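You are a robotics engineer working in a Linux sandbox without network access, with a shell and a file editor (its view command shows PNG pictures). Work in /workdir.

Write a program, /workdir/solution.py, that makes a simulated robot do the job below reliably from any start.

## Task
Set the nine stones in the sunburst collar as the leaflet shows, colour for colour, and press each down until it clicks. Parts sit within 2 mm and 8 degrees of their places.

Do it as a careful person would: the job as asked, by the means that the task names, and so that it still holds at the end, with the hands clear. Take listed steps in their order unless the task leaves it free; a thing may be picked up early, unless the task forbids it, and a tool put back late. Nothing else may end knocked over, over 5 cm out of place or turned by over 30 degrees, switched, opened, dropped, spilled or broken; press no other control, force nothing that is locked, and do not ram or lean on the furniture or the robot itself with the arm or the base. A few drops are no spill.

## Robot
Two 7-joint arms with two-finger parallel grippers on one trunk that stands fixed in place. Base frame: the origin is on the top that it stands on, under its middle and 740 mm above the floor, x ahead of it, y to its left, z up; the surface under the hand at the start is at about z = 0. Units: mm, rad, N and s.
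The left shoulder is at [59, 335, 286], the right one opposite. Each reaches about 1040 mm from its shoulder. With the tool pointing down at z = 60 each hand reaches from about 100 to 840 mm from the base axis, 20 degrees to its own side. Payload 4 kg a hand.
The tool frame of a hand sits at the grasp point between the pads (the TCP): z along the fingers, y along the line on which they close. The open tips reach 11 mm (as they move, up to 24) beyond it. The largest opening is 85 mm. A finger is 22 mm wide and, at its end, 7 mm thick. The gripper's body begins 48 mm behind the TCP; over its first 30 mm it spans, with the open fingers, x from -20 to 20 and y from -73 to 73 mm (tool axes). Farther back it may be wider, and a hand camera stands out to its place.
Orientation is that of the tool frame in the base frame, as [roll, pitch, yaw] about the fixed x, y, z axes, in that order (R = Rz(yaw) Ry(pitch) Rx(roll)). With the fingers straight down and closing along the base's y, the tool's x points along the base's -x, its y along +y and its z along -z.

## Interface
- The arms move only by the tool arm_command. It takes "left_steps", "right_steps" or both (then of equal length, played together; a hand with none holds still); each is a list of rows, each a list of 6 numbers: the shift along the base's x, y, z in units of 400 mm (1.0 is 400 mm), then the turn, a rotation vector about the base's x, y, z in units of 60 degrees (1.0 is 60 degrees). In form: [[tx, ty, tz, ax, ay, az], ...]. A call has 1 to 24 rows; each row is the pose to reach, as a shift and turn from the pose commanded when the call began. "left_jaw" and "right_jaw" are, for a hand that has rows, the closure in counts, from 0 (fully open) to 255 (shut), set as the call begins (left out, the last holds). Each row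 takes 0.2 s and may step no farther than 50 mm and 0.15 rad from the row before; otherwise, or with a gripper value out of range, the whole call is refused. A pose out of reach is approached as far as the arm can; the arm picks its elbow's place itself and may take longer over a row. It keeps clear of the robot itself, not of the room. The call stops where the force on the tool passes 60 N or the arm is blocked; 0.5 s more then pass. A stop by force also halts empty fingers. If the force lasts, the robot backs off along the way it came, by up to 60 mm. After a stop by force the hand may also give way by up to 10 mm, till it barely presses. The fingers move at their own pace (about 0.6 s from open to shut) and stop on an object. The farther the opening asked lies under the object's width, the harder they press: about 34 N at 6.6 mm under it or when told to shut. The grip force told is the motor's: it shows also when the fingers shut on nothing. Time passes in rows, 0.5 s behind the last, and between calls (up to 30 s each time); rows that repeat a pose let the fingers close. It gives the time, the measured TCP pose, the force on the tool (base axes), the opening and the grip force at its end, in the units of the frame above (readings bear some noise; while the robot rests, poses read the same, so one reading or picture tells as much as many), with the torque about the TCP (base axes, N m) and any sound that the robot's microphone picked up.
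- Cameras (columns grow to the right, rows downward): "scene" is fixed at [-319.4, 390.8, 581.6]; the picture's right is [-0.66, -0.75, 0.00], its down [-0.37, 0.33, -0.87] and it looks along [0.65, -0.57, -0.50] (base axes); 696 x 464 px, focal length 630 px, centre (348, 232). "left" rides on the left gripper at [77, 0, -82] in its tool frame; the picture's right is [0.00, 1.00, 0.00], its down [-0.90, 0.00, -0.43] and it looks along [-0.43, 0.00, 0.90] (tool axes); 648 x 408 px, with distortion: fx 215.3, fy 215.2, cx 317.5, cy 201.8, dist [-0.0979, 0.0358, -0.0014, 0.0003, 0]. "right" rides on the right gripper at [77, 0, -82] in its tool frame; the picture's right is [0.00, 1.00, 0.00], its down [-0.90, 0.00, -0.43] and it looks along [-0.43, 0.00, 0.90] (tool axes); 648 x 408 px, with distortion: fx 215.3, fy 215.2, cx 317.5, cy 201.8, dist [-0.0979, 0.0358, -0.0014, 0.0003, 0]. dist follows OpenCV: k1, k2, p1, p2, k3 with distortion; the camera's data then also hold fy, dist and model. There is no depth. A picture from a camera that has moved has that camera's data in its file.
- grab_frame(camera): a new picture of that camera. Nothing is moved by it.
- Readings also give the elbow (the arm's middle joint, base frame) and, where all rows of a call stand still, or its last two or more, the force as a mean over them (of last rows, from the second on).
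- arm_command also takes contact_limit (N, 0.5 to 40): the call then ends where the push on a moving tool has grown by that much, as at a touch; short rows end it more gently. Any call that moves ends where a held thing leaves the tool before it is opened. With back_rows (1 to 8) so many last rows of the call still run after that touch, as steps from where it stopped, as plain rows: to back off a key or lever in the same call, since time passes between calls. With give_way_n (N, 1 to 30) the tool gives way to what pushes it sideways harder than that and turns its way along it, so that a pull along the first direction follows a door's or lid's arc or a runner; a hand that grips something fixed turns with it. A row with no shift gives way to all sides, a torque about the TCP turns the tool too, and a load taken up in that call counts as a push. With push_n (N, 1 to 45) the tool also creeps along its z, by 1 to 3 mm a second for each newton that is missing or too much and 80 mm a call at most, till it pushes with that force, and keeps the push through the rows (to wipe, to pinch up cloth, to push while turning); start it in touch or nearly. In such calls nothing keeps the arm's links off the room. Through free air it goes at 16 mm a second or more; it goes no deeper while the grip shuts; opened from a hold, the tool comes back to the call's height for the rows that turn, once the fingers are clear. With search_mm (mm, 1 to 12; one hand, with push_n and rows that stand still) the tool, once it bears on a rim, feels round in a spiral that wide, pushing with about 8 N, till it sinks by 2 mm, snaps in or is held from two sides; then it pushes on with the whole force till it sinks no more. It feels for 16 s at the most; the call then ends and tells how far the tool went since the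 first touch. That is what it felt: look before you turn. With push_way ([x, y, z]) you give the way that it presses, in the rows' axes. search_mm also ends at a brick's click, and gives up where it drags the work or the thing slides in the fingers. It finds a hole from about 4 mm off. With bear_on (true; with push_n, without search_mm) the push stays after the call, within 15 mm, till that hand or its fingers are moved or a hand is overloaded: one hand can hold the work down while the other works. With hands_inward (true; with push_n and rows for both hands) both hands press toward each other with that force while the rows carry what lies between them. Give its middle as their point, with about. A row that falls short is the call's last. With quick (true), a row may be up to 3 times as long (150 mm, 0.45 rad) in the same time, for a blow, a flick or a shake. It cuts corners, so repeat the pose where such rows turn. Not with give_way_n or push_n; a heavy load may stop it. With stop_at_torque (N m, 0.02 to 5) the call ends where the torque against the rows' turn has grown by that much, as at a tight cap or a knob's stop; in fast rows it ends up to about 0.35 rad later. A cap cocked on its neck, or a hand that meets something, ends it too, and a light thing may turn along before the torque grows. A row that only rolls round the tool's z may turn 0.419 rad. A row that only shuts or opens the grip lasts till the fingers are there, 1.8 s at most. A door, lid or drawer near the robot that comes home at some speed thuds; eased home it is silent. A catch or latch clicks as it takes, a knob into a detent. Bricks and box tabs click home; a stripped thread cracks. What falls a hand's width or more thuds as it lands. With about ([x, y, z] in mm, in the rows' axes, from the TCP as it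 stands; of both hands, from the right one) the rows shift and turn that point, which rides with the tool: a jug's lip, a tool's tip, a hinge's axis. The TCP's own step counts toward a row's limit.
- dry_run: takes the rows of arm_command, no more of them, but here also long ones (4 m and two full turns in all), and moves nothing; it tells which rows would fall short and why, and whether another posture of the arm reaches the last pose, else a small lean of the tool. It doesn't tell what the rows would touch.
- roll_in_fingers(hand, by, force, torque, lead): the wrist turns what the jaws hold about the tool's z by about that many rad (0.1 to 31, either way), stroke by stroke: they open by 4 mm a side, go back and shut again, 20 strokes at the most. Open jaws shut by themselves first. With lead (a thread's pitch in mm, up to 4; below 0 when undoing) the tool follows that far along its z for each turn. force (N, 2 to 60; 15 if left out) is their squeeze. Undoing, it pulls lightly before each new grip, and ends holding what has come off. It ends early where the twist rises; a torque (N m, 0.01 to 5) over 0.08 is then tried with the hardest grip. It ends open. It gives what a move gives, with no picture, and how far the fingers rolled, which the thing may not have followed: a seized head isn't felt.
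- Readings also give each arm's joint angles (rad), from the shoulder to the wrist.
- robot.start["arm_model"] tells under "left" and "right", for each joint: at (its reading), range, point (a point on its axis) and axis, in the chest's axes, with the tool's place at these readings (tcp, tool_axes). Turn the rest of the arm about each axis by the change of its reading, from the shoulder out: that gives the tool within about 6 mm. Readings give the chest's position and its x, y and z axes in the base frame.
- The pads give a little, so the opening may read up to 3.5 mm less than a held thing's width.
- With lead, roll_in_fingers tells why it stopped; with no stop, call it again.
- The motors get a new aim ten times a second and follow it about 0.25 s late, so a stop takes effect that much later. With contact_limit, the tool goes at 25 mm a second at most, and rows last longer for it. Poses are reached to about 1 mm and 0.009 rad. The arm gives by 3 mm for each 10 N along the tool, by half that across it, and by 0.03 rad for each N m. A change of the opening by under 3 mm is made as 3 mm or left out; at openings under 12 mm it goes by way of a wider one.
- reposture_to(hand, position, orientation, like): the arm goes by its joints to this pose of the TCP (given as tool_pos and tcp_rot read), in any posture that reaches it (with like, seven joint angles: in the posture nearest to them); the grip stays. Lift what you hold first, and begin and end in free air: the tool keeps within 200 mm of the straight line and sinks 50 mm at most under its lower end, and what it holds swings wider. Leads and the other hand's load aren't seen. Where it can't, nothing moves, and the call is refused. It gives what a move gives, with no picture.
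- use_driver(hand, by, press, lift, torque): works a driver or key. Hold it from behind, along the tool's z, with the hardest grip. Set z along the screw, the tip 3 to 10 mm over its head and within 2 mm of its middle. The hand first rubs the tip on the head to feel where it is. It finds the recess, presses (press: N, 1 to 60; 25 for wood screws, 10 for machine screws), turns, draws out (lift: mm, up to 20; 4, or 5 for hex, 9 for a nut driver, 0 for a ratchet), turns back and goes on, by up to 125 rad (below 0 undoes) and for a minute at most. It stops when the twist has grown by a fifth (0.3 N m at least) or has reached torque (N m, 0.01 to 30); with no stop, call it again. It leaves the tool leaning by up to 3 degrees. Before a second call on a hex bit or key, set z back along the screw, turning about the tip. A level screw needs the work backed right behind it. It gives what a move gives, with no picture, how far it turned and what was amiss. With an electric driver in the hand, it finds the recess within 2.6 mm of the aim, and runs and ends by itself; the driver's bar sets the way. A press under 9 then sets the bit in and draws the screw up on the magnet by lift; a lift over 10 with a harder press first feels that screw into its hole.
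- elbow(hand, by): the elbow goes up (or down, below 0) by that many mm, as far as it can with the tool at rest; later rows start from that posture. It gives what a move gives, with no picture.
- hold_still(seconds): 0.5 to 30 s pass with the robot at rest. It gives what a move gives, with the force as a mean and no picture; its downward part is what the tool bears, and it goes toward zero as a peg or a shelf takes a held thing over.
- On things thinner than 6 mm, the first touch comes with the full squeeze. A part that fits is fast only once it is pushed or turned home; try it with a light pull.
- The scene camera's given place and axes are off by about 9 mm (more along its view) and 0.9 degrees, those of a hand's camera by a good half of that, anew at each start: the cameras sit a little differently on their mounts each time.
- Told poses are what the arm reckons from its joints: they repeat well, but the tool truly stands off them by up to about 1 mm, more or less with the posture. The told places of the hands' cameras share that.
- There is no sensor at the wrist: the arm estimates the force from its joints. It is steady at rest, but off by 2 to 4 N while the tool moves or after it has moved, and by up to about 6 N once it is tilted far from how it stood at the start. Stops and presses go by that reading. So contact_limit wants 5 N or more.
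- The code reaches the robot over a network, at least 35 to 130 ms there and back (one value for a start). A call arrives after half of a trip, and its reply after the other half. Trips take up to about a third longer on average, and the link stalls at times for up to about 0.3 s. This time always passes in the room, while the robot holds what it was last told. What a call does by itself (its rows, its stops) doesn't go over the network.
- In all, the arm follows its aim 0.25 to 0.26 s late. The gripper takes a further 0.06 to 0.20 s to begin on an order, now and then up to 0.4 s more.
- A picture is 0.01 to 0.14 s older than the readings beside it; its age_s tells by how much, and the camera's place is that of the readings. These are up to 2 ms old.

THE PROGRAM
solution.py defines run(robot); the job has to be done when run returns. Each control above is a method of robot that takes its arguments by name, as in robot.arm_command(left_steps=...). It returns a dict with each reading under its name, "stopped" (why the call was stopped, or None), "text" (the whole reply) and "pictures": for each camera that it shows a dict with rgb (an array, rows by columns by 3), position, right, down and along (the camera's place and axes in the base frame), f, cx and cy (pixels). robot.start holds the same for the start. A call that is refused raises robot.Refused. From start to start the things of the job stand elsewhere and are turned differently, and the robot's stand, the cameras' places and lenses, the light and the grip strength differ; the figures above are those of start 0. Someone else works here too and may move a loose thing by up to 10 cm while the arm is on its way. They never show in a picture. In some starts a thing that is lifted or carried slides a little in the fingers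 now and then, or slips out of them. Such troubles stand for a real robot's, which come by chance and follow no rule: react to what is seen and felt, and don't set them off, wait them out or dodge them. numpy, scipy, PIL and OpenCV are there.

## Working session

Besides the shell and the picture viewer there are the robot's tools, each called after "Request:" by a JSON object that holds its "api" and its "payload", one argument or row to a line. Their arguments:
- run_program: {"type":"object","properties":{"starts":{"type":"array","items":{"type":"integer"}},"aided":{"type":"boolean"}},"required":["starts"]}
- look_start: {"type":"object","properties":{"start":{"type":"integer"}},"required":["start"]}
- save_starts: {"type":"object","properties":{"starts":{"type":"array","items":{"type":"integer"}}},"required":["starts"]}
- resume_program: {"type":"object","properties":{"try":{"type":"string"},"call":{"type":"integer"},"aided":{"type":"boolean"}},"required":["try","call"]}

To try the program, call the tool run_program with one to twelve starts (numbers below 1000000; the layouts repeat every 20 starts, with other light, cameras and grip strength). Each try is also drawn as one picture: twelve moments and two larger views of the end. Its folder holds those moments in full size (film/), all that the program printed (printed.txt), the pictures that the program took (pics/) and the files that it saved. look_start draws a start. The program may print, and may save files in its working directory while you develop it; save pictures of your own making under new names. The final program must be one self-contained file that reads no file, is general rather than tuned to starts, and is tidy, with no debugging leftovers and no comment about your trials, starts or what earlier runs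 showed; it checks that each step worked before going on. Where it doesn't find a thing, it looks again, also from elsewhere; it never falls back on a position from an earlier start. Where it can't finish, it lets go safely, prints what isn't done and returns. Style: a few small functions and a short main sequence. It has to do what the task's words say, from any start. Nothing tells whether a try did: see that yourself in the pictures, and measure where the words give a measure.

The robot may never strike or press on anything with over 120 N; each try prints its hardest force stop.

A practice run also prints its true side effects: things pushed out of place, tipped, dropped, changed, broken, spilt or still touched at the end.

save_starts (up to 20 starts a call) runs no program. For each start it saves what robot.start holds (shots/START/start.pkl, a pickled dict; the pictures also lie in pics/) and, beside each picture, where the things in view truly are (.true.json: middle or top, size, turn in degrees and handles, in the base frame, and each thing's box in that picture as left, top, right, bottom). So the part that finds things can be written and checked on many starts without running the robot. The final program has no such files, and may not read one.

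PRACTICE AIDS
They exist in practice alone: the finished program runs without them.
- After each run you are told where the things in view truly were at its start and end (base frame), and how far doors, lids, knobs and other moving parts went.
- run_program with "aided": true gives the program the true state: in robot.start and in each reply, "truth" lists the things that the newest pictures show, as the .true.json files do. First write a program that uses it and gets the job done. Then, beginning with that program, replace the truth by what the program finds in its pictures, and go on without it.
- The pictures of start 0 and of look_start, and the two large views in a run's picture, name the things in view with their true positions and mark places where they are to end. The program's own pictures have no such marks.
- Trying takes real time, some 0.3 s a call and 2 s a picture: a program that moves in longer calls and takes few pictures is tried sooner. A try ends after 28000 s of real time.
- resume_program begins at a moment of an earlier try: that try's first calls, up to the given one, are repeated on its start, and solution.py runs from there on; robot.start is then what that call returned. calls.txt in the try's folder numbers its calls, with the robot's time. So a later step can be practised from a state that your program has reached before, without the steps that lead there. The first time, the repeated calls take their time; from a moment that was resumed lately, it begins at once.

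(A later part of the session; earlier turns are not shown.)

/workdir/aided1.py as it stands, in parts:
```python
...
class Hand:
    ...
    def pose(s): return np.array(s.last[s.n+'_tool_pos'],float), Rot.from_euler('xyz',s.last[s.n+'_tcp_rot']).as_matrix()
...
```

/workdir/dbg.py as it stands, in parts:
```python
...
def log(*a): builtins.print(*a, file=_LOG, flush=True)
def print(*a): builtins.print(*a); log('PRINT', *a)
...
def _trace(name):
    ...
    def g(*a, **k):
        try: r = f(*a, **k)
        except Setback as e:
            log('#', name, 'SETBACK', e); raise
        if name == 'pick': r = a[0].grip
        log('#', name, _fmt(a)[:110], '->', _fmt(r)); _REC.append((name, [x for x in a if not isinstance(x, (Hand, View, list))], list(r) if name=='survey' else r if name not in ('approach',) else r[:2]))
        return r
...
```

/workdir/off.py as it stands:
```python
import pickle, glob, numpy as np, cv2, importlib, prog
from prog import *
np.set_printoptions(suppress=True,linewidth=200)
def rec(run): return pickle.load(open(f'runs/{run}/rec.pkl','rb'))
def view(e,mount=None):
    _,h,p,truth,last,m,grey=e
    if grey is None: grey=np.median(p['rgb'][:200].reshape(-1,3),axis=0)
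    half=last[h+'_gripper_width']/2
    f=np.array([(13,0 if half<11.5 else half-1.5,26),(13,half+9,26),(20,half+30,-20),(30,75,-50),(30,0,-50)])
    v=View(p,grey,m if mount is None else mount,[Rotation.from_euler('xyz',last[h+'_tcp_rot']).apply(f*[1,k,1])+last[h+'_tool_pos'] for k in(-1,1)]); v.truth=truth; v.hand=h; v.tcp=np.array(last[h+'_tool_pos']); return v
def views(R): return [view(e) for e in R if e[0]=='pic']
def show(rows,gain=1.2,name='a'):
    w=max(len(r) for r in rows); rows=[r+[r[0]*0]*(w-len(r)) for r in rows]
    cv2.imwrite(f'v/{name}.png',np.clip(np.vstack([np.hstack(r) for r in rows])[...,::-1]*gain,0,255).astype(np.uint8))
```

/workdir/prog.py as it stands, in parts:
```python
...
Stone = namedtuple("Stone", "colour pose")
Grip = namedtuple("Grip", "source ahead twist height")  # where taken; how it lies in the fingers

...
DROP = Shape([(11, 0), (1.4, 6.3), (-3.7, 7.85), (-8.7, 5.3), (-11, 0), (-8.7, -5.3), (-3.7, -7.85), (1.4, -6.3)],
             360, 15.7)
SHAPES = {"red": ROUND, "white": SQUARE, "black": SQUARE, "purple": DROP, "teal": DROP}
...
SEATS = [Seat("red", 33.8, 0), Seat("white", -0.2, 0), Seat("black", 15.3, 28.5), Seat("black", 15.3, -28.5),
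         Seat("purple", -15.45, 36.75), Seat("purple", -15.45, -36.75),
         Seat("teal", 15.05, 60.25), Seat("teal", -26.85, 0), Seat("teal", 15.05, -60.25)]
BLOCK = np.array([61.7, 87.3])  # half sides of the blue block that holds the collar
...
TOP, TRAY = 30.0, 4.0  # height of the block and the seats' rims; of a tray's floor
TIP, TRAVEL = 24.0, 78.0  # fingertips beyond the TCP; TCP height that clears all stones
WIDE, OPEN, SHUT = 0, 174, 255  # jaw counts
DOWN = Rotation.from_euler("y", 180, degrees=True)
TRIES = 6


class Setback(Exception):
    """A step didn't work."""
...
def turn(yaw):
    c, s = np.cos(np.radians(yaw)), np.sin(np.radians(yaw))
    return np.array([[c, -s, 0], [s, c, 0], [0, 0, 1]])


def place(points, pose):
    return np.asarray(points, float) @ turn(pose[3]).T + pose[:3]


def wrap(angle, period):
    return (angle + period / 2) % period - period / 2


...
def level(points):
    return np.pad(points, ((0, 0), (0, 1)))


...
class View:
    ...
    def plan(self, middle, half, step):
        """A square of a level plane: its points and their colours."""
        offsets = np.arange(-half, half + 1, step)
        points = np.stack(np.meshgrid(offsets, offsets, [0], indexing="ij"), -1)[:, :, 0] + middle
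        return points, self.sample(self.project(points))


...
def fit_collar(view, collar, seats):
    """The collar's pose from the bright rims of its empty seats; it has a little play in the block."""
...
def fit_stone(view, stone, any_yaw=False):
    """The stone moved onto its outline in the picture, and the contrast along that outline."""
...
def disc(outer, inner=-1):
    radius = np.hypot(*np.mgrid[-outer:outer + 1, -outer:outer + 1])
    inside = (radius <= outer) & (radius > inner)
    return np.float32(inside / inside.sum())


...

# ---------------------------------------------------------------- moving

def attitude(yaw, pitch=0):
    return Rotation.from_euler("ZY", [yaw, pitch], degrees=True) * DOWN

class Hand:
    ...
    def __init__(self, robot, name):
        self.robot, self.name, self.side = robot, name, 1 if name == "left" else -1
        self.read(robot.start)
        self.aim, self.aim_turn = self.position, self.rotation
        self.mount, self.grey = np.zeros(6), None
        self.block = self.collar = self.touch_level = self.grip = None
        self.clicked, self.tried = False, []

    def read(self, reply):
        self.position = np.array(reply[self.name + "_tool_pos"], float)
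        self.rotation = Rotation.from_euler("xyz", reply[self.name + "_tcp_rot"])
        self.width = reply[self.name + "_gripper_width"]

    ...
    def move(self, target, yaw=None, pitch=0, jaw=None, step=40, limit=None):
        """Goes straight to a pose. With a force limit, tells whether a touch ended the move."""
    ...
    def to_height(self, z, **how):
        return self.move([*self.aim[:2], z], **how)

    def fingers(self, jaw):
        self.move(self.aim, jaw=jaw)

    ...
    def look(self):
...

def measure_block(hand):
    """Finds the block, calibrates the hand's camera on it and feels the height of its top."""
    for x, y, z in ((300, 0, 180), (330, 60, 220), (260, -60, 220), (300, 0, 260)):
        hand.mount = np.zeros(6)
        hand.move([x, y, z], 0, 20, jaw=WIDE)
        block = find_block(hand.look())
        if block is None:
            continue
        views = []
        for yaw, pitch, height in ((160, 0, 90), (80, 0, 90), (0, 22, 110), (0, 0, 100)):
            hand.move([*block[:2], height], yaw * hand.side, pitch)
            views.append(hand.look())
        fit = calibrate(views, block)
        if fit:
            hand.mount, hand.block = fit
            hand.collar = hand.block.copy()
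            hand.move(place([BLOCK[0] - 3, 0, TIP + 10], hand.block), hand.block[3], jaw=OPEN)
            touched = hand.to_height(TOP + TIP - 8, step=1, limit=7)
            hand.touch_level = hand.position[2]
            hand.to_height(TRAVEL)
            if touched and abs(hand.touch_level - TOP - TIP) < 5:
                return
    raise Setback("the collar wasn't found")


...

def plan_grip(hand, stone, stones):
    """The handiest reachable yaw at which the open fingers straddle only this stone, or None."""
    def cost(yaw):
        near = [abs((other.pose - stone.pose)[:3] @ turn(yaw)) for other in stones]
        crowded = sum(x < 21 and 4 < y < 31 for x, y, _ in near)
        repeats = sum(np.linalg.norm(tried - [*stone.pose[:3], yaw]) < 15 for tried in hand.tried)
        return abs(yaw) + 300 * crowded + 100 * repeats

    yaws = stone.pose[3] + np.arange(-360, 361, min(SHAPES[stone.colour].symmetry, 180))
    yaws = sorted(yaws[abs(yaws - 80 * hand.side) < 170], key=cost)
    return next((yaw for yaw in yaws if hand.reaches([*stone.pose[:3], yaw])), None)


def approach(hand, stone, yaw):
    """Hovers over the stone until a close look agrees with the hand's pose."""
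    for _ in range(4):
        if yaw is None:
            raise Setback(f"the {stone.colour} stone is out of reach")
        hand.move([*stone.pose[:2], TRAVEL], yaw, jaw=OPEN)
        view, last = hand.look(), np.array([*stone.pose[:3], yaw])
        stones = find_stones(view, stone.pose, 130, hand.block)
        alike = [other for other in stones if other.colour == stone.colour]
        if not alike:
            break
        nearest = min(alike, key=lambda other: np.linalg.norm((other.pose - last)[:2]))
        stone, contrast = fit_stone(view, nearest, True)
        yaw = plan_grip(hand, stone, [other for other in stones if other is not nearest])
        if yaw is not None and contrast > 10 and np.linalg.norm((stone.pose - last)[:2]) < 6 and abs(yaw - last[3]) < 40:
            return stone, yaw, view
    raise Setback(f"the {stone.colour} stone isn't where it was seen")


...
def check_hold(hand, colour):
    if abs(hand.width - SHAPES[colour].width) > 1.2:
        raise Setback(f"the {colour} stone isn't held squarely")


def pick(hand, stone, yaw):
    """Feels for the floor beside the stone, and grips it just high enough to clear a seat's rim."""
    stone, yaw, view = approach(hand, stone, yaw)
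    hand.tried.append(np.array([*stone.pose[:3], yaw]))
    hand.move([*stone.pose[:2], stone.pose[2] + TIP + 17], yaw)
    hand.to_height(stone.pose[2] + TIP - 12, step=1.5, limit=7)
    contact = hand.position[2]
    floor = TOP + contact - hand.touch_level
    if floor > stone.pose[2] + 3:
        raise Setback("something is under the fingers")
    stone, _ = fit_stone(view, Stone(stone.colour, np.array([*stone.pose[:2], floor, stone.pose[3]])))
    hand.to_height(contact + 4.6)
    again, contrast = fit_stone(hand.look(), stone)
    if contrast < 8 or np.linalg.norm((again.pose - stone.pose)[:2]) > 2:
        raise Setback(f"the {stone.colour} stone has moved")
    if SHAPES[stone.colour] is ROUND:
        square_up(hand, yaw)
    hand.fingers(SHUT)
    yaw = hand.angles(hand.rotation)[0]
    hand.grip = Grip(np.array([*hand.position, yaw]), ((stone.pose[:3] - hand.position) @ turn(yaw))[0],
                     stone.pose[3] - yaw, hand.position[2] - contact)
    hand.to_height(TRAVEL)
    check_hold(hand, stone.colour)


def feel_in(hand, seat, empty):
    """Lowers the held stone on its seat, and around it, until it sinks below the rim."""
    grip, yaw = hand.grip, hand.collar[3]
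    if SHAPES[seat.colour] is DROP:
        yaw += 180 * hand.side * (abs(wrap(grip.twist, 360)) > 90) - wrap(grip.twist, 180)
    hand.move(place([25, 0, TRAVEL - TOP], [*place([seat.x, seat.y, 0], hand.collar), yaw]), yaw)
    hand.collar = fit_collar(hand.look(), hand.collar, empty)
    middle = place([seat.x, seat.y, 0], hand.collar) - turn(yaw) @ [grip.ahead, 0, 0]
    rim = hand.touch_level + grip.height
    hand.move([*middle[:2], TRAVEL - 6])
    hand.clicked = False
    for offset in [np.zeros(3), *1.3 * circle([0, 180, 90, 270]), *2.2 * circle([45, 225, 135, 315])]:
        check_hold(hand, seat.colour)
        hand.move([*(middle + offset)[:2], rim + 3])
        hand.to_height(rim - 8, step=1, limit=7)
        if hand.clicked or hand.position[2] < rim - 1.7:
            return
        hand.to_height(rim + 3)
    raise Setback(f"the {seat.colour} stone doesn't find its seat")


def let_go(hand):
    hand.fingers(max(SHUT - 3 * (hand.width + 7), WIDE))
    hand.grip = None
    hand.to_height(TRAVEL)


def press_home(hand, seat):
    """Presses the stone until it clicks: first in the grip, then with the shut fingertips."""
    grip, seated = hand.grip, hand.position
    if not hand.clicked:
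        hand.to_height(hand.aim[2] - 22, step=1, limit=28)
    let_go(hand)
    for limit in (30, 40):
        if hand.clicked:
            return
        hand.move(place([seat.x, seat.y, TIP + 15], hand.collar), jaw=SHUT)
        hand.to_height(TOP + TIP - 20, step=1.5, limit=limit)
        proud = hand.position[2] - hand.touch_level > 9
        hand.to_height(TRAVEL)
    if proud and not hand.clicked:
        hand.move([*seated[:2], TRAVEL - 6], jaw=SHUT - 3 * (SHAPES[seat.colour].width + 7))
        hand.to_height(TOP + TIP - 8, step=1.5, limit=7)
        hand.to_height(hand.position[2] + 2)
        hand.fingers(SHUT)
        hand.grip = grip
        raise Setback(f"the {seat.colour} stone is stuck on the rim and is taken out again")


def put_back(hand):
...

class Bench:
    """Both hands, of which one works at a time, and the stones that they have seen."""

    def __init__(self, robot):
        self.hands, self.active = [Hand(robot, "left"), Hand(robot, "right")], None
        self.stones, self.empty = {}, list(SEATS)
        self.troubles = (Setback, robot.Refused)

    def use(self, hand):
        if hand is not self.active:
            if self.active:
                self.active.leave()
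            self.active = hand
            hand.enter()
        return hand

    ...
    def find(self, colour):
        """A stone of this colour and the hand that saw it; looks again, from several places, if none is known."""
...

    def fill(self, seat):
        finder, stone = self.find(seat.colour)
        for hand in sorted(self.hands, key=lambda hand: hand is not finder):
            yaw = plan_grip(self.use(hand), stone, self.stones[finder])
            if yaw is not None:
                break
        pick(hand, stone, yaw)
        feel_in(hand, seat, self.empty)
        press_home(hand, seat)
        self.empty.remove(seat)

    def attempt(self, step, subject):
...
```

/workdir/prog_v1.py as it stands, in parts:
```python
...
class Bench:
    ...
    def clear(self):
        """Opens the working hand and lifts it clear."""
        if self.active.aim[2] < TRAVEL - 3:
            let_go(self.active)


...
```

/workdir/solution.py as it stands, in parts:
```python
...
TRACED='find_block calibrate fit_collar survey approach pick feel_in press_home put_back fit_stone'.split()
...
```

```bash
cd /workdir; python - <<'E'
s=open('prog.py').read()
def rep(a,b):
    global s
    assert s.count(a)==1,(s.count(a),a)
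    s=s.replace(a,b)
rep('''Grip = namedtuple("Grip", "source ahead twist height")  # where taken; how it lies in the fingers''','''Grip = namedtuple("Grip", "ahead twist height")  # how a stone lies in the fingers''')
rep('''

# ---------------------------------------------------------------- moving
''','''

def find_stray(view, bare, collar, colour, filled):
    """A stone that lies where the bare block showed none, other than in the filled seats; or None."""
    (points, now), (_, before) = (each.plan(collar[:3] + [0, 0, 7], 95, 1) for each in (view, bare))
    change = np.linalg.norm(cv2.blur(now - before * np.median(now / (before + 1)), (2, 2)), axis=-1)
    change[(abs((points - collar[:3]) @ turn(collar[3]))[..., :2] > BLOCK + 4).any(-1)] = 0
    for seat in filled:
        outline = place(level(np.array(SHAPES[seat.colour].outline) * 1.3 + [seat.x, seat.y]), collar)
        cv2.fillConvexPoly(change, np.int32((outline - points[0, 0])[:, 1::-1].round()), 0)
    score = cv2.filter2D(np.minimum(change, 60), -1, disc(7))
    if score.max() < 30:
        return None
    blobs, _ = ndimage.label(score > 0.8 * score.max())
    x, y, _ = points[blobs == blobs.flat[score.argmax()]].mean(0)
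    return fit_stone(view, Stone(colour, np.array([x, y, TOP - 2, 0])), True)[0]


# ---------------------------------------------------------------- moving
''')
rep('''        self.block = self.collar = self.touch_level = self.grip = None
        self.clicked, self.tried = False, []
''','''        self.block = self.collar = self.bare = self.touch_level = None
        self.grip = self.source = None
        self.clicked, self.tried = False, []
''')
rep('''            hand.collar = hand.block.copy()
''','''            hand.bare = look_down(hand)
            hand.collar = fit_collar(hand.bare, hand.block, SEATS)
''')
rep('''def measure_block(hand):''','''def look_down(hand):
    hand.move(place([BLOCK[0], 0, 65], hand.block), hand.block[3], jaw=OPEN)
    return hand.look()


def measure_block(hand):''')
rep('''TIP + 10], hand.block), hand.block[3], jaw=OPEN)''','''TIP + 10], hand.block))''')
rep('''    hand.grip = Grip(np.array([*hand.position, yaw]), ((stone.pose[:3] - hand.position) @ turn(yaw))[0],
                     stone.pose[3] - yaw, hand.position[2] - contact)
''','''    hand.source = np.array([*hand.position, yaw])
    hand.grip = Grip(((stone.pose[:3] - hand.position) @ turn(yaw))[0], stone.pose[3] - yaw, hand.position[2] - contact)
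''')
a=s.index('    hand.move([*middle[:2], TRAVEL - 6])');b=s.index('class Bench')
s=s[:a]+'''    hand.move([*middle[:2], TRAVEL - 6])
    for offset in SEARCH:
        check_hold(hand, seat.colour)
        hand.move([*(middle[:2] + offset), rim + 4])
        hand.to_height(rim - 8, step=1, limit=7)
        check_hold(hand, seat.colour)
        if hand.clicked or hand.position[2] < rim - 2.1:
            return
        rim = max(rim, hand.position[2])  # the stone may have slid down in the fingers
        hand.to_height(rim + 4)
    raise Setback(f"the {seat.colour} stone doesn't find its seat")


def let_go(hand):
    hand.fingers(max(SHUT - 3 * (hand.width + 7), WIDE))
    hand.grip = None
    hand.to_height(TRAVEL)


def press_top(hand, seat, limits):
    """Presses with the shut fingertips on a seat; tells how high over the rim they were stopped."""
    for limit in limits:
        hand.move(place([seat.x, seat.y, TRAVEL - TOP], hand.collar), jaw=SHUT)
        hand.to_height(hand.touch_level + 15)
        hand.to_height(hand.touch_level - 15, step=1.5, limit=limit)
        height = hand.position[2] - hand.touch_level
        hand.to_height(TRAVEL)
        if hand.clicked or height < HOME[0]:
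            break
    return height


def press_home(hand, seat):
    """Presses the stone until it clicks: first in the grip, then with the fingertips."""
    if not hand.clicked:
        hand.to_height(hand.aim[2] - 22, step=1, limit=28)
    let_go(hand)
    if not hand.clicked:
        press_top(hand, seat, [30, 40])
    if not hand.clicked:
        raise Setback(f"the {seat.colour} stone doesn't click")


def put_back(hand):
    """Sets a held stone down where it was taken, and leaves the hand open and clear."""
    with suppress(Setback):
        if hand.grip:
            hand.to_height(TRAVEL)
        if hand.grip and hand.width > 5:
            hand.move([*hand.source[:2], TRAVEL], hand.source[3])
    with suppress(Setback):
        if hand.grip and hand.width > 5:
            hand.to_height(hand.source[2] - 12, step=2.5, limit=8)
    let_go(hand)


def lift_off(hand, stone, filled):
    """Takes a loose stone off the block, by the sides that the fingers get at best, back to its tray."""
    others = [Stone(seat.colour, np.r_[place([seat.x, seat.y, 0], hand.collar), 0]) for seat in filled]
    yaw = plan_grip(hand, stone, others, 15)
    hand.tried.append(np.array([*stone.pose[:3], yaw]))
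    hand.move([*stone.pose[:2], TRAVEL], yaw, jaw=OPEN)
    hand.to_height(hand.touch_level - 10, step=1.5, limit=7)
    hand.to_height(hand.position[2] + 1)
    hand.fingers(SHUT)
    hand.grip = Grip(0, 0, 0)
    put_back(hand)


def account_for(hand, seat, filled):
    """After a setback, clears the block of a stone left on it; tells whether that stone is home after all."""
    middle = place([seat.x, seat.y, 0], hand.collar)
    for _ in range(TRIES):
        stray = find_stray(look_down(hand), hand.bare, hand.collar, seat.colour, filled)
        if stray is None or np.linalg.norm((stray.pose[:3] - middle)[:2]) < 3:
            height = press_top(hand, seat, [7, 30, 40])
            if height < HOME[1] and (stray is None or height > HOME[0]):
                return height > HOME[0]
        lift_off(hand, stray or Stone(seat.colour, np.r_[middle, hand.collar[3]]), filled)
    raise Setback(f"the {seat.colour} stone can't be taken off the collar")


'''+s[b:]
rep('''def plan_grip(hand, stone, stones):''','''def plan_grip(hand, stone, stones, spacing=180):''')
rep('''        return abs(yaw) + 300 * crowded + 100 * repeats

    yaws = stone.pose[3] + np.arange(-360, 361, min(SHAPES[stone.colour].symmetry, 180))
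''','''        return abs(yaw) + 300 * crowded + 100 * repeats + 3 * abs(wrap(yaw - stone.pose[3], symmetry))

    symmetry = min(SHAPES[stone.colour].symmetry, 180)
    yaws = stone.pose[3] + np.arange(-360, 361, min(symmetry, spacing))
''')
rep('''    def fill(self, seat):
        finder, stone = self.find(seat.colour)
        for hand in sorted(self.hands, key=lambda hand: hand is not finder):
            yaw = plan_grip(self.use(hand), stone, self.stones[finder])
            if yaw is not None:
                break
        pick(hand, stone, yaw)
        feel_in(hand, seat, self.empty)
        press_home(hand, seat)
        self.empty.remove(seat)
''','''    def fetch(self, colour):
        finder, stone = self.find(colour)
        for hand in sorted(self.hands, key=lambda hand: hand is not finder):
            yaw = plan_grip(self.use(hand), stone, self.stones[finder])
            if yaw is not None:
                return pick(hand, stone, yaw)
        raise Setback(f"the {colour} stone is out of reach")

    def fill(self, seat):
        filled = [other for other in SEATS if other not in self.empty]
        if self.active.source is None or not account_for(self.active, seat, filled):
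            self.active.source, self.active.clicked = None, False
            self.fetch(seat.colour)
            feel_in(self.active, seat, self.empty)
            press_home(self.active, seat)
        self.active.source, self.active.clicked = None, False
        self.empty.remove(seat)
''')
rep('''    for _ in range(4):
        if yaw is None:
            raise Setback(f"the {stone.colour} stone is out of reach")
''','''    for _ in range(4):
''')
rep('''        if yaw is not None and contrast > 10''','''        if yaw is None:
            break
        if contrast > 10''')
rep('''TRIES = 6
''','''HOME = (5, 8.9)  # the least and the most that a set stone is felt to stand over its rim
SEARCH = [(0, 0), (1.3, 0), (-1.3, 0), (0, 1.3), (0, -1.3), (0, 0), (1.6, 1.6), (-1.6, -1.6), (-1.6, 1.6), (1.6, -1.6)]
TRIES = 6
''')
open('prog.py','w').write(s)

s=open('dbg.py').read()
s=s.replace("if name == 'pick': r = a[0].grip","if name == 'pick': r = (a[0].source, *a[0].grip)")
s+='''
if DROPS:
    _feel = feel_in; _rng = np.random.default_rng(); _n = {}
    def feel_in(hand, seat, empty):
        _n[seat] = _n.get(seat, 0) + 1
        if _n[seat] == 1:
            goal = place([seat.x + 25, seat.y, TRAVEL - TOP], hand.collar); here = hand.aim.copy()
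            if _rng.random() < .35:
                hand.move(goal - [25, 0, 0] + [*_rng.normal(0, 2.5, 2), -_rng.uniform(0, 12)], 0); hand.fingers(SHUT - 3 * (hand.width + 3))
            else:
                hand.move(here + (goal - here) * _rng.uniform(.15, .75), 0); hand.move(goal, jaw=SHUT - 3 * (hand.width + 3))
            hand.fingers(SHUT); log('FORCED DROP')
        return _feel(hand, seat, empty)
'''
open('dbg.py','w').write(s)
E
cat > mk.sh <<'E'
#!/bin/bash
cd /workdir; (cat prog.py; echo; echo "DROPS=${1:-0}; TRACED='find_block calibrate fit_collar survey approach pick feel_in press_home put_back fit_stone find_stray lift_off press_top account_for'.split()"; cat dbg.py) > solution.py; python -c "import ast;ast.parse(open('solution.py').read())"
E
./mk.sh 1
```

```text
(no output)
```

Request:
{"api": "run_program", "payload": {
  "starts": [14,15,16,17],
  "aided": true
}}

```text
start 14: the program ran to its end; ended at 4475 s after 2880 calls; force stops 0; side effects: none; picture: runs/015_start14/film.png
truly, at the start (base frame, mm): round stone middle [306.0, 186.0, 10.0], turned -80.0 degrees; square stone middle [332.0, -211.0, 10.0], turned -116.0 degrees; square stone middle [226.0, 126.0, 10.0], turned -23.0 degrees; square stone middle [232.0, -212.0, 10.0], turned -80.0 degrees; drop stone middle [232.0, -163.0, 10.0], turned -105.0 degrees; drop stone middle [237.0, 196.0, 10.0], turned -57.0 degrees; drop stone middle [282.0, -160.0, 10.0], turned -61.0 degrees; drop stone middle [283.0, -210.0, 10.0], turned -65.0 degrees; drop stone middle [196.0, 167.0, 10.0], turned -32.0 degrees; spare stone middle [334.0, -160.0, 10.0], turned -69.0 degrees; collar leaflet middle [586.0, 63.0, 133.0], turned -84.0 degrees; sunburst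 collar middle [311.0, -5.0, 27.0], turned -90.0 degrees; stone tray middle [281.0, -187.0, 5.0], turned -89.0 degrees; spare bead middle [365.0, -331.0, 11.0], turned -90.0 degrees; ribbed bead middle [315.0, -331.0, 8.0], turned -90.0 degrees; spare stone middle [266.0, 156.0, 10.0], turned -68.0 degrees
truly, at the end (base frame, mm): round stone middle [245.0, 201.0, 19.0], turned 41.0 degrees; square stone middle [212.0, 193.0, 26.0], turned -19.0 degrees; square stone middle [222.0, 124.0, 11.0], turned -59.0 degrees; square stone middle [266.0, -156.0, 10.0], turned 164.0 degrees; drop stone middle [233.0, -164.0, 10.0], turned -105.0 degrees; drop stone middle [265.0, 143.0, 31.0], turned -21.0 degrees; drop stone middle [282.0, -162.0, 10.0], turned -59.0 degrees; drop stone middle [324.0, -151.0, 11.0], turned 133.0 degrees; drop stone middle [197.0, 166.0, 15.0], turned 61.0 degrees; spare stone middle [336.0, -162.0, 10.0], turned -68.0 degrees; collar leaflet middle [586.0, 63.0, 133.0], turned -84.0 degrees; spare stone middle [265.0, 157.0, 10.0], turned -69.0 degrees; sunburst collar middle [234.0, 168.0, 23.0], turned -19.0 degrees; polishing cloth middle [209.0, 653.0, 16.0], its own corners [[124.0, 687.0, 1.0], [104.0, 605.0, 2.0], [274.0, 655.0, 1.0], [245.0, 778.0, 1.0]], 32% lying open; stone tray middle [282.0, -188.0, 5.0], turned -89.0 degrees; stone tray middle [251.0, 177.0, 5.0], turned -53.0 degrees
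ff the collar
Setback: the white stone can't be taken off the collar
Setback: the white stone can't be taken off the collar
Setback: the white stone isn't held squarely
Setback: the black stone can't be taken off the collar
Setback: the black stone can't be taken off the collar
Setback: the black stone isn't held squarely
Setback: the black stone can't be taken off the collar
Setback: the black stone isn't held squarely
Setback: the black stone can't be taken off the collar
Setback: the black stone can't be taken off the collar
Setback: the black stone can't be taken off the collar
Setback: the black stone can't be taken off the collar
Setback: the black stone can't be taken off the collar
Setback: the purple stone can't be taken off the collar
Setback: the purple stone can't be taken off the collar
Setback: the purple stone can't be taken off the collar
Setback: the purple stone can't be taken off the collar
Setback: the purple stone can't be taken off the collar
Setback: the purple stone can't be taken off the collar
Setback: the purple stone can't be taken off the collar
Setback: the purple stone can't be taken off the collar
Setback: the purple stone isn't held squarely
Setback: the teal stone isn't held squarely
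Setback: the teal stone can't be taken off the collar
Setback: the teal stone can't be taken off the collar
Setback: the teal stone can't be taken off the collar
Setback: the teal stone can't be taken off the collar
Setback: the teal stone can't be taken off the collar
Setback: the teal stone can't be taken off the collar
Setback: the teal stone can't be taken off the collar
Setback: the teal stone can't be taken off the collar
Setback: the teal stone can't be taken off the collar
Setback: the teal stone can't be taken off the collar
Setback: the teal stone can't be taken off the collar
Setback: the teal stone can't be taken off the collar
Setback: the teal stone can't be taken off the collar
Setback: the teal stone can't be taken off the collar
Setback: the teal stone can't be taken off the collar
Setback: the teal stone can't be taken off the collar
Setback: the teal stone can't be taken off the collar
Not done: the white stone at (-0.2, 0) of the collar.
Not done: the black stone at (15.3, -28.5) of the collar.
Not done: the purple stone at (-15.45, 36.75) of the collar.
Not done: the teal stone at (15.05, 60.25) of the collar.
Not done: the teal stone at (-26.85, 0) of the collar.
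Not done: the teal stone at (15.05, -60.25) of the collar.

start 15: the program ran to its end; ended at 4484 s after 2844 calls; force stops 0; side effects: none; picture: runs/015_start15/film.png
truly, at the start (base frame, mm): round stone middle [322.0, 140.0, 10.0], turned -115.0 degrees; square stone middle [354.0, -212.0, 10.0], turned -114.0 degrees; square stone middle [222.0, 136.0, 10.0], turned -58.0 degrees; square stone middle [254.0, -218.0, 10.0], turned -78.0 degrees; drop stone middle [253.0, -169.0, 10.0], turned -103.0 degrees; drop stone middle [272.0, 187.0, 10.0], turned -91.0 degrees; drop stone middle [302.0, -164.0, 10.0], turned -59.0 degrees; drop stone middle [305.0, -214.0, 10.0], turned -63.0 degrees; drop stone middle [221.0, 187.0, 10.0], turned -67.0 degrees; collar leaflet middle [571.0, -35.0, 133.0], turned -100.0 degrees; spare stone middle [354.0, -161.0, 10.0], turned -67.0 degrees; sunburst collar middle [311.0, -5.0, 27.0], turned -90.0 degrees; stone tray middle [303.0, -190.0, 5.0], turned -87.0 degrees; spare bead middle [365.0, -331.0, 11.0], turned -90.0 degrees; ribbed bead middle [315.0, -331.0, 8.0], turned -90.0 degrees; ring bead middle [365.0, -379.0, 8.0], turned -90.0 degrees
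truly, at the end (base frame, mm): round stone middle [314.0, -241.0, 23.0], turned -110.0 degrees; square stone middle [354.0, -213.0, 10.0], turned -114.0 degrees; square stone middle [281.0, -248.0, 22.0], turned -169.0 degrees; square stone middle [248.0, -215.0, 10.0], turned -80.0 degrees; drop stone middle [253.0, -169.0, 10.0], turned -103.0 degrees; drop stone middle [272.0, 188.0, 10.0], turned -92.0 degrees; drop stone middle [302.0, -164.0, 10.0], turned -59.0 degrees; drop stone middle [304.0, -212.0, 10.0], turned -64.0 degrees; drop stone middle [222.0, 187.0, 10.0], turned -67.0 degrees; charm bar middle [310.0, -492.0, 94.0], turned -90.0 degrees; collar leaflet middle [571.0, -35.0, 133.0], turned -100.0 degrees; barrel bead middle [265.0, -379.0, 10.0], turned -90.0 degrees; spare stone middle [273.0, 138.0, 10.0], turned -103.0 degrees; loop nut middle [265.0, -601.0, 17.0], turned -65.0 degrees; spare bead middle [315.0, -379.0, 10.0], turned -90.0 degrees; spare stone middle [354.0, -161.0, 10.0], turned -67.0 degrees
ollar
Setback: the black stone can't be taken off the collar
Setback: the black stone can't be taken off the collar
Setback: the black stone can't be taken off the collar
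Setback: the black stone can't be taken off the collar
Setback: the black stone can't be taken off the collar
Setback: the black stone can't be taken off the collar
Setback: the black stone can't be taken off the collar
Setback: the black stone can't be taken off the collar
Setback: the purple stone can't be taken off the collar
Setback: the purple stone can't be taken off the collar
Setback: the purple stone can't be taken off the collar
Setback: the purple stone can't be taken off the collar
Setback: the purple stone can't be taken off the collar
Setback: the purple stone can't be taken off the collar
Setback: the purple stone can't be taken off the collar
Setback: the purple stone can't be taken off the collar
Setback: the purple stone can't be taken off the collar
Setback: the purple stone can't be taken off the collar
Setback: the purple stone can't be taken off the collar
Setback: the purple stone can't be taken off the collar
Setback: the teal stone can't be taken off the collar
Setback: the teal stone can't be taken off the collar
Setback: the teal stone can't be taken off the collar
Setback: the teal stone can't be taken off the collar
Setback: the teal stone can't be taken off the collar
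Setback: the teal stone can't be taken off the collar
Setback: the teal stone can't be taken off the collar
Setback: the teal stone can't be taken off the collar
Setback: the teal stone can't be taken off the collar
Setback: the teal stone can't be taken off the collar
Setback: the teal stone can't be taken off the collar
Setback: the teal stone can't be taken off the collar
Setback: the teal stone can't be taken off the collar
Setback: the teal stone can't be taken off the collar
Setback: the teal stone can't be taken off the collar
Setback: the teal stone can't be taken off the collar
Setback: the teal stone can't be taken off the collar
Setback: the teal stone can't be taken off the collar
Not done: the black stone at (15.3, 28.5) of the collar.
Not done: the black stone at (15.3, -28.5) of the collar.
Not done: the purple stone at (-15.45, 36.75) of the collar.
Not done: the purple stone at (-15.45, -36.75) of the collar.
Not done: the teal stone at (15.05, 60.25) of the collar.
Not done: the teal stone at (-26.85, 0) of the collar.
Not done: the teal stone at (15.05, -60.25) of the collar.

start 16: the program ran to its end; ended at 5392 s after 3361 calls; force stops 0; side effects: none; picture: runs/015_start16/film.png
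truly, at the start (base frame, mm): round stone middle [322.0, 143.0, 10.0], turned -122.0 degrees; square stone middle [374.0, -201.0, 10.0], turned -114.0 degrees; square stone middle [223.0, 152.0, 10.0], turned -65.0 degrees; square stone middle [274.0, -207.0, 10.0], turned -77.0 degrees; drop stone middle [272.0, -158.0, 10.0], turned -102.0 degrees; drop stone middle [278.0, 197.0, 10.0], turned -99.0 degrees; drop stone middle [322.0, -153.0, 10.0], turned -58.0 degrees; drop stone middle [325.0, -203.0, 10.0], turned -63.0 degrees; drop stone middle [228.0, 203.0, 10.0], turned -74.0 degrees; collar leaflet middle [533.0, -15.0, 133.0], turned -91.0 degrees; spare stone middle [374.0, -150.0, 10.0], turned -67.0 degrees; stone tray middle [323.0, -179.0, 5.0], turned -87.0 degrees; sunburst collar middle [311.0, -5.0, 27.0], turned -90.0 degrees; spare bead middle [365.0, -331.0, 11.0], turned -90.0 degrees; ribbed bead middle [315.0, -331.0, 8.0], turned -90.0 degrees; stone tray middle [275.0, 173.0, 5.0], turned -95.0 degrees
truly, at the end (base frame, mm): round stone middle [344.0, 116.0, 14.0], turned 178.0 degrees; square stone middle [374.0, -201.0, 10.0], turned -114.0 degrees; square stone middle [219.0, 152.0, 26.0], turned -65.0 degrees; square stone middle [274.0, -207.0, 10.0], turned -77.0 degrees; drop stone middle [272.0, -158.0, 10.0], turned -102.0 degrees; drop stone middle [278.0, 197.0, 10.0], turned -99.0 degrees; drop stone middle [322.0, -153.0, 10.0], turned -58.0 degrees; drop stone middle [325.0, -203.0, 10.0], turned -63.0 degrees; drop stone middle [228.0, 203.0, 10.0], turned -74.0 degrees; collar leaflet middle [533.0, -15.0, 133.0], turned -91.0 degrees; sunburst collar middle [240.0, 124.0, 25.0], turned -23.0 degrees; spare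 stone middle [374.0, -150.0, 10.0], turned -67.0 degrees; spare stone middle [272.0, 148.0, 10.0], turned -110.0 degrees; stone tray middle [323.0, -179.0, 5.0], turned -87.0 degrees; stone tray middle [275.0, 173.0, 5.0], turned -95.0 degrees; polishing cloth middle [208.0, 653.0, 16.0], its own corners [[124.0, 687.0, 1.0], [104.0, 605.0, 2.0], [274.0, 655.0, 1.0], [245.0, 778.0, 1.0]], 32% lying open
he collar
Setback: the black stone can't be taken off the collar
Setback: the black stone can't be taken off the collar
Setback: the black stone can't be taken off the collar
Setback: the black stone can't be taken off the collar
Setback: the black stone can't be taken off the collar
Setback: the black stone can't be taken off the collar
Setback: the purple stone can't be taken off the collar
Setback: the purple stone can't be taken off the collar
Setback: the purple stone can't be taken off the collar
Setback: the purple stone can't be taken off the collar
Setback: the purple stone can't be taken off the collar
Setback: the purple stone can't be taken off the collar
Setback: the purple stone can't be taken off the collar
Setback: the purple stone can't be taken off the collar
Setback: the purple stone can't be taken off the collar
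Setback: the purple stone can't be taken off the collar
Setback: the purple stone can't be taken off the collar
Setback: the purple stone can't be taken off the collar
Setback: the teal stone can't be taken off the collar
Setback: the teal stone can't be taken off the collar
Setback: the teal stone can't be taken off the collar
Setback: the teal stone can't be taken off the collar
Setback: the teal stone can't be taken off the collar
Setback: the teal stone can't be taken off the collar
Setback: the teal stone can't be taken off the collar
Setback: the teal stone can't be taken off the collar
Setback: the teal stone can't be taken off the collar
Setback: the teal stone can't be taken off the collar
Setback: the teal stone can't be taken off the collar
Setback: the teal stone can't be taken off the collar
Setback: the teal stone can't be taken off the collar
Setback: the teal stone can't be taken off the collar
Setback: the teal stone can't be taken off the collar
Setback: the teal stone can't be taken off the collar
Setback: the teal stone can't be taken off the collar
Setback: the teal stone can't be taken off the collar
Not done: the red stone at (33.8, 0) of the collar.
Not done: the white stone at (-0.2, 0) of the collar.
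Not done: the black stone at (15.3, 28.5) of the collar.
Not done: the black stone at (15.3, -28.5) of the collar.
Not done: the purple stone at (-15.45, 36.75) of the collar.
Not done: the purple stone at (-15.45, -36.75) of the collar.
Not done: the teal stone at (15.05, 60.25) of the collar.
Not done: the teal stone at (-26.85, 0) of the collar.
Not done: the teal stone at (15.05, -60.25) of the collar.

start 17: the program ran to its end; ended at 4568 s after 3146 calls; force stops 0; side effects: none; picture: runs/015_start17/film.png
truly, at the start (base frame, mm): round stone middle [254.0, 178.0, 10.0], turned -98.0 degrees; square stone middle [384.0, -231.0, 10.0], turned -119.0 degrees; square stone middle [159.0, 144.0, 10.0], turned -40.0 degrees; square stone middle [284.0, -228.0, 10.0], turned -83.0 degrees; drop stone middle [287.0, -179.0, 10.0], turned -108.0 degrees; drop stone middle [191.0, 208.0, 10.0], turned -74.0 degrees; drop stone middle [336.0, -178.0, 10.0], turned -63.0 degrees; drop stone middle [335.0, -228.0, 10.0], turned -68.0 degrees; drop stone middle [143.0, 193.0, 10.0], turned -50.0 degrees; collar leaflet middle [574.0, 59.0, 133.0], turned -101.0 degrees; spare stone middle [389.0, -180.0, 10.0], turned -72.0 degrees; stone tray middle [335.0, -204.0, 5.0], turned -92.0 degrees; sunburst collar middle [311.0, -5.0, 27.0], turned -90.0 degrees; spare bead middle [365.0, -331.0, 11.0], turned -90.0 degrees; ribbed bead middle [315.0, -331.0, 8.0], turned -90.0 degrees; spare stone middle [206.0, 161.0, 10.0], turned -85.0 degrees
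truly, at the end (base frame, mm): round stone middle [395.0, -204.0, 25.0], turned -96.0 degrees; square stone middle [162.0, 149.0, 10.0], turned -167.0 degrees; square stone middle [303.0, -164.0, 10.0], turned -76.0 degrees; drop stone middle [287.0, -179.0, 10.0], turned -108.0 degrees; drop stone middle [191.0, 209.0, 10.0], turned -74.0 degrees; drop stone middle [337.0, -177.0, 10.0], turned -63.0 degrees; drop stone middle [266.0, -105.0, 6.0], turned -9.0 degrees; drop stone middle [143.0, 193.0, 10.0], turned -50.0 degrees; charm bar middle [310.0, -492.0, 94.0], turned -90.0 degrees; barrel bead middle [265.0, -379.0, 10.0], turned -90.0 degrees; collar leaflet middle [574.0, 59.0, 133.0], turned -101.0 degrees; spare bead middle [315.0, -379.0, 10.0], turned -90.0 degrees; drum bead middle [265.0, -331.0, 12.0], turned -90.0 degrees; ring bead middle [365.0, -379.0, 8.0], turned -90.0 degrees; bead tray middle [315.0, -355.0, 5.0], turned -90.0 degrees; spare stone middle [389.0, -180.0, 10.0], turned -72.0 degrees
't be taken off the collar
Setback: the black stone can't be taken off the collar
Setback: the black stone can't be taken off the collar
Setback: the black stone can't be taken off the collar
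Setback: the black stone isn't held squarely
Setback: the black stone can't be taken off the collar
Setback: the black stone can't be taken off the collar
Setback: the black stone can't be taken off the collar
Setback: the purple stone can't be taken off the collar
Setback: the purple stone can't be taken off the collar
Setback: the purple stone can't be taken off the collar
Setback: the purple stone can't be taken off the collar
Setback: the purple stone can't be taken off the collar
Setback: the purple stone isn't held squarely
Setback: the purple stone can't be taken off the collar
Setback: the purple stone can't be taken off the collar
Setback: the purple stone can't be taken off the collar
Setback: the purple stone can't be taken off the collar
Setback: the purple stone can't be taken off the collar
Setback: the purple stone can't be taken off the collar
Setback: the teal stone can't be taken off the collar
Setback: the teal stone can't be taken off the collar
Setback: the teal stone can't be taken off the collar
Setback: the teal stone can't be taken off the collar
Setback: the teal stone can't be taken off the collar
Setback: the teal stone can't be taken off the collar
Setback: the teal stone can't be taken off the collar
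Setback: the teal stone can't be taken off the collar
Setback: the teal stone can't be taken off the collar
Setback: the teal stone can't be taken off the collar
Setback: the teal stone can't be taken off the collar
Setback: the teal stone can't be taken off the collar
Setback: the teal stone can't be taken off the collar
Setback: the teal stone can't be taken off the collar
Setback: the teal stone can't be taken off the collar
Setback: the teal stone can't be taken off the collar
Setback: the teal stone can't be taken off the collar
Setback: the teal stone can't be taken off the collar
Not done: the white stone at (-0.2, 0) of the collar.
Not done: the black stone at (15.3, 28.5) of the collar.
Not done: the black stone at (15.3, -28.5) of the collar.
Not done: the purple stone at (-15.45, 36.75) of the collar.
Not done: the purple stone at (-15.45, -36.75) of the collar.
Not done: the teal stone at (15.05, 60.25) of the collar.
Not done: the teal stone at (-26.85, 0) of the collar.
Not done: the teal stone at (15.05, -60.25) of the collar.
```

```bash
cd /workdir; for s in 14 15 16 17; do echo == $s; grep -E "FORCED|find_stray|# press_top|# lift_off|# account|PRINT|heard| pic " runs/015_start$s/log.txt | awk '/FORCED/{f=1} f' | head -17 | sed -E 's/\(view[0-9]+ view[0-9]+ \[[^]]*\]//' | cut -c1-150; done
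```

```text
== 14
FORCED DROP
79 pic 19
PRINT Setback: the red stone isn't held squarely
85 pic 20
# find_stray  red ()) -> None
# press_top (right (red 33.80 0) (7 30 40)) -> -0.30
# account_for (right (red 33.80 0) ()) -> False
91 pic 21
94 pic 22
99 pic 23
113 pic 24
# press_top (right (red 33.80 0) (30 40)) -> 8.20
PRINT Setback: the red stone doesn't click
131 pic 25
# find_stray  red ()) -> (red [346.65 -4.95 28.00 -0.51])
# press_top (right (red 33.80 0) (7 30 40)) -> 8.10
# account_for (right (red 33.80 0) ()) -> True
== 15
FORCED DROP
67 pic 16
PRINT Setback: the red stone isn't held squarely
73 pic 17
# find_stray  red ()) -> (red [345.79 -4.84 28.00 -2.69])
80 r t 112.0 [344.6, -4.1, 62.7] yaw -0.4 w 0.0 11.7 F [-1.8, -1.0, 0.9] 30  heard: snap TOUCH row 15 
# press_top (right (red 33.80 0) (7 30 40)) -> 8.20
# account_for (right (red 33.80 0) ()) -> True
84 pic 18
89 pic 19
FORCED DROP
96 pic 20
PRINT Setback: the white stone isn't held squarely
102 pic 21
# find_stray  white ((red 33.80 0))) -> (white [318.81 3.19 28.00 -40.43])
# lift_off (right (white [318.81 3.19 28.00 -40.43]) ((red 33.80 0))) -> None
112 pic 22
== 16
FORCED DROP
67 pic 16
PRINT Setback: the red stone isn't held squarely
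73 pic 17
# find_stray  red ()) -> None
# press_top (right (red 33.80 0) (7 30 40)) -> -0.50
# account_for (right (red 33.80 0) ()) -> False
79 pic 18
84 pic 19
89 pic 20
94 pic 21
99 pic 22
104 pic 23
PRINT Setback: no red stone was found
108 pic 24
113 pic 25
118 pic 26
== 17
FORCED DROP
67 pic 16
PRINT Setback: the red stone isn't held squarely
73 pic 17
# find_stray  red ()) -> (red [349.24 -6.48 28.00 -0.39])
# press_top (right (red 33.80 0) (7 30 40)) -> 11.40
# lift_off (right (red [349.24 -6.48 28.00 -0.39]) ()) -> None
97 pic 18
# find_stray  red ()) -> (red [319.35 -48.62 28.00 7.50])
# lift_off (right (red [319.35 -48.62 28.00 7.50]) ()) -> None
107 pic 19
# find_stray  red ()) -> (red [310.15 44.27 28.00 1.05])
# lift_off (right (red [310.15 44.27 28.00 1.05]) ()) -> None
117 pic 20
# find_stray  red ()) -> (red [309.44 -53.96 28.00 3.64])
# lift_off (right (red [309.44 -53.96 28.00 3.64]) ()) -> None
127 pic 21
```

```bash
cd /workdir; cat > t12.py <<'E'
from off import *
rows=[]
for run,ids in (('015_start14',(20,21,25)),('015_start15',(17,21,22)),('015_start16',(17,18,25)),('015_start17',(17,18,19))):
    V=views(rec(run)); rows.append([cv2.resize(V[i].rgb[10:290,130:510],None,fx=1.5,fy=1.5) for i in ids])
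    for i in ids:
        print(run,i,[(t['name'][:3],t['centre'],t['yaw'],t['tilt']) for t in V[i].truth if t['name'] in('sunburst collar','round stone') or (t['name'].endswith('stone') and (t['tilt']>3 or t['centre'][2]!=10))])
show(rows,1.3)
E
python t12.py
```

```text
015_start14 20 [('rou', [284.0, 158.0, 10.0], -19.0, 180), ('sun', [311.0, -5.0, 27.0], -90.0, 0)]
015_start14 21 [('rou', [284.0, 158.0, 10.0], -19.0, 180), ('sun', [311.0, -5.0, 27.0], -90.0, 0)]
015_start14 25 [('rou', [345.0, -5.0, 33.0], -30.0, 180), ('sun', [311.0, -5.0, 27.0], -90.0, 0)]
015_start15 17 [('rou', [345.0, -5.0, 34.0], -121.0, 0), ('sun', [311.0, -5.0, 27.0], -90.0, 0)]
015_start15 21 [('rou', [345.0, -5.0, 33.0], -121.0, 0), ('squ', [313.0, -7.0, 35.0], 165.0, 90), ('sun', [311.0, -5.0, 27.0], -90.0, 0)]
015_start15 22 [('rou', [345.0, -5.0, 33.0], -121.0, 0), ('squ', [316.0, 8.0, 35.0], -177.0, 33), ('sun', [311.0, -5.0, 27.0], -90.0, 0)]
015_start16 17 [('rou', [344.0, 116.0, 14.0], 178.0, 90), ('sun', [311.0, -5.0, 27.0], -90.0, 0)]
015_start16 18 [('rou', [344.0, 116.0, 14.0], 178.0, 90), ('sun', [311.0, -5.0, 27.0], -90.0, 0)]
015_start16 25 [('rou', [344.0, 116.0, 14.0], 178.0, 90), ('sun', [311.0, -5.0, 27.0], -90.0, 0)]
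015_start17 17 [('rou', [347.0, -6.0, 35.0], -90.0, 17), ('sun', [311.0, -5.0, 27.0], -90.0, 0)]
015_start17 18 [('rou', [251.0, 178.0, 10.0], -98.0, 0), ('sun', [311.0, -5.0, 27.0], -90.0, 0)]
015_start17 19 [('rou', [251.0, 178.0, 10.0], -98.0, 0), ('sun', [311.0, -5.0, 27.0], -90.0, 0)]
```

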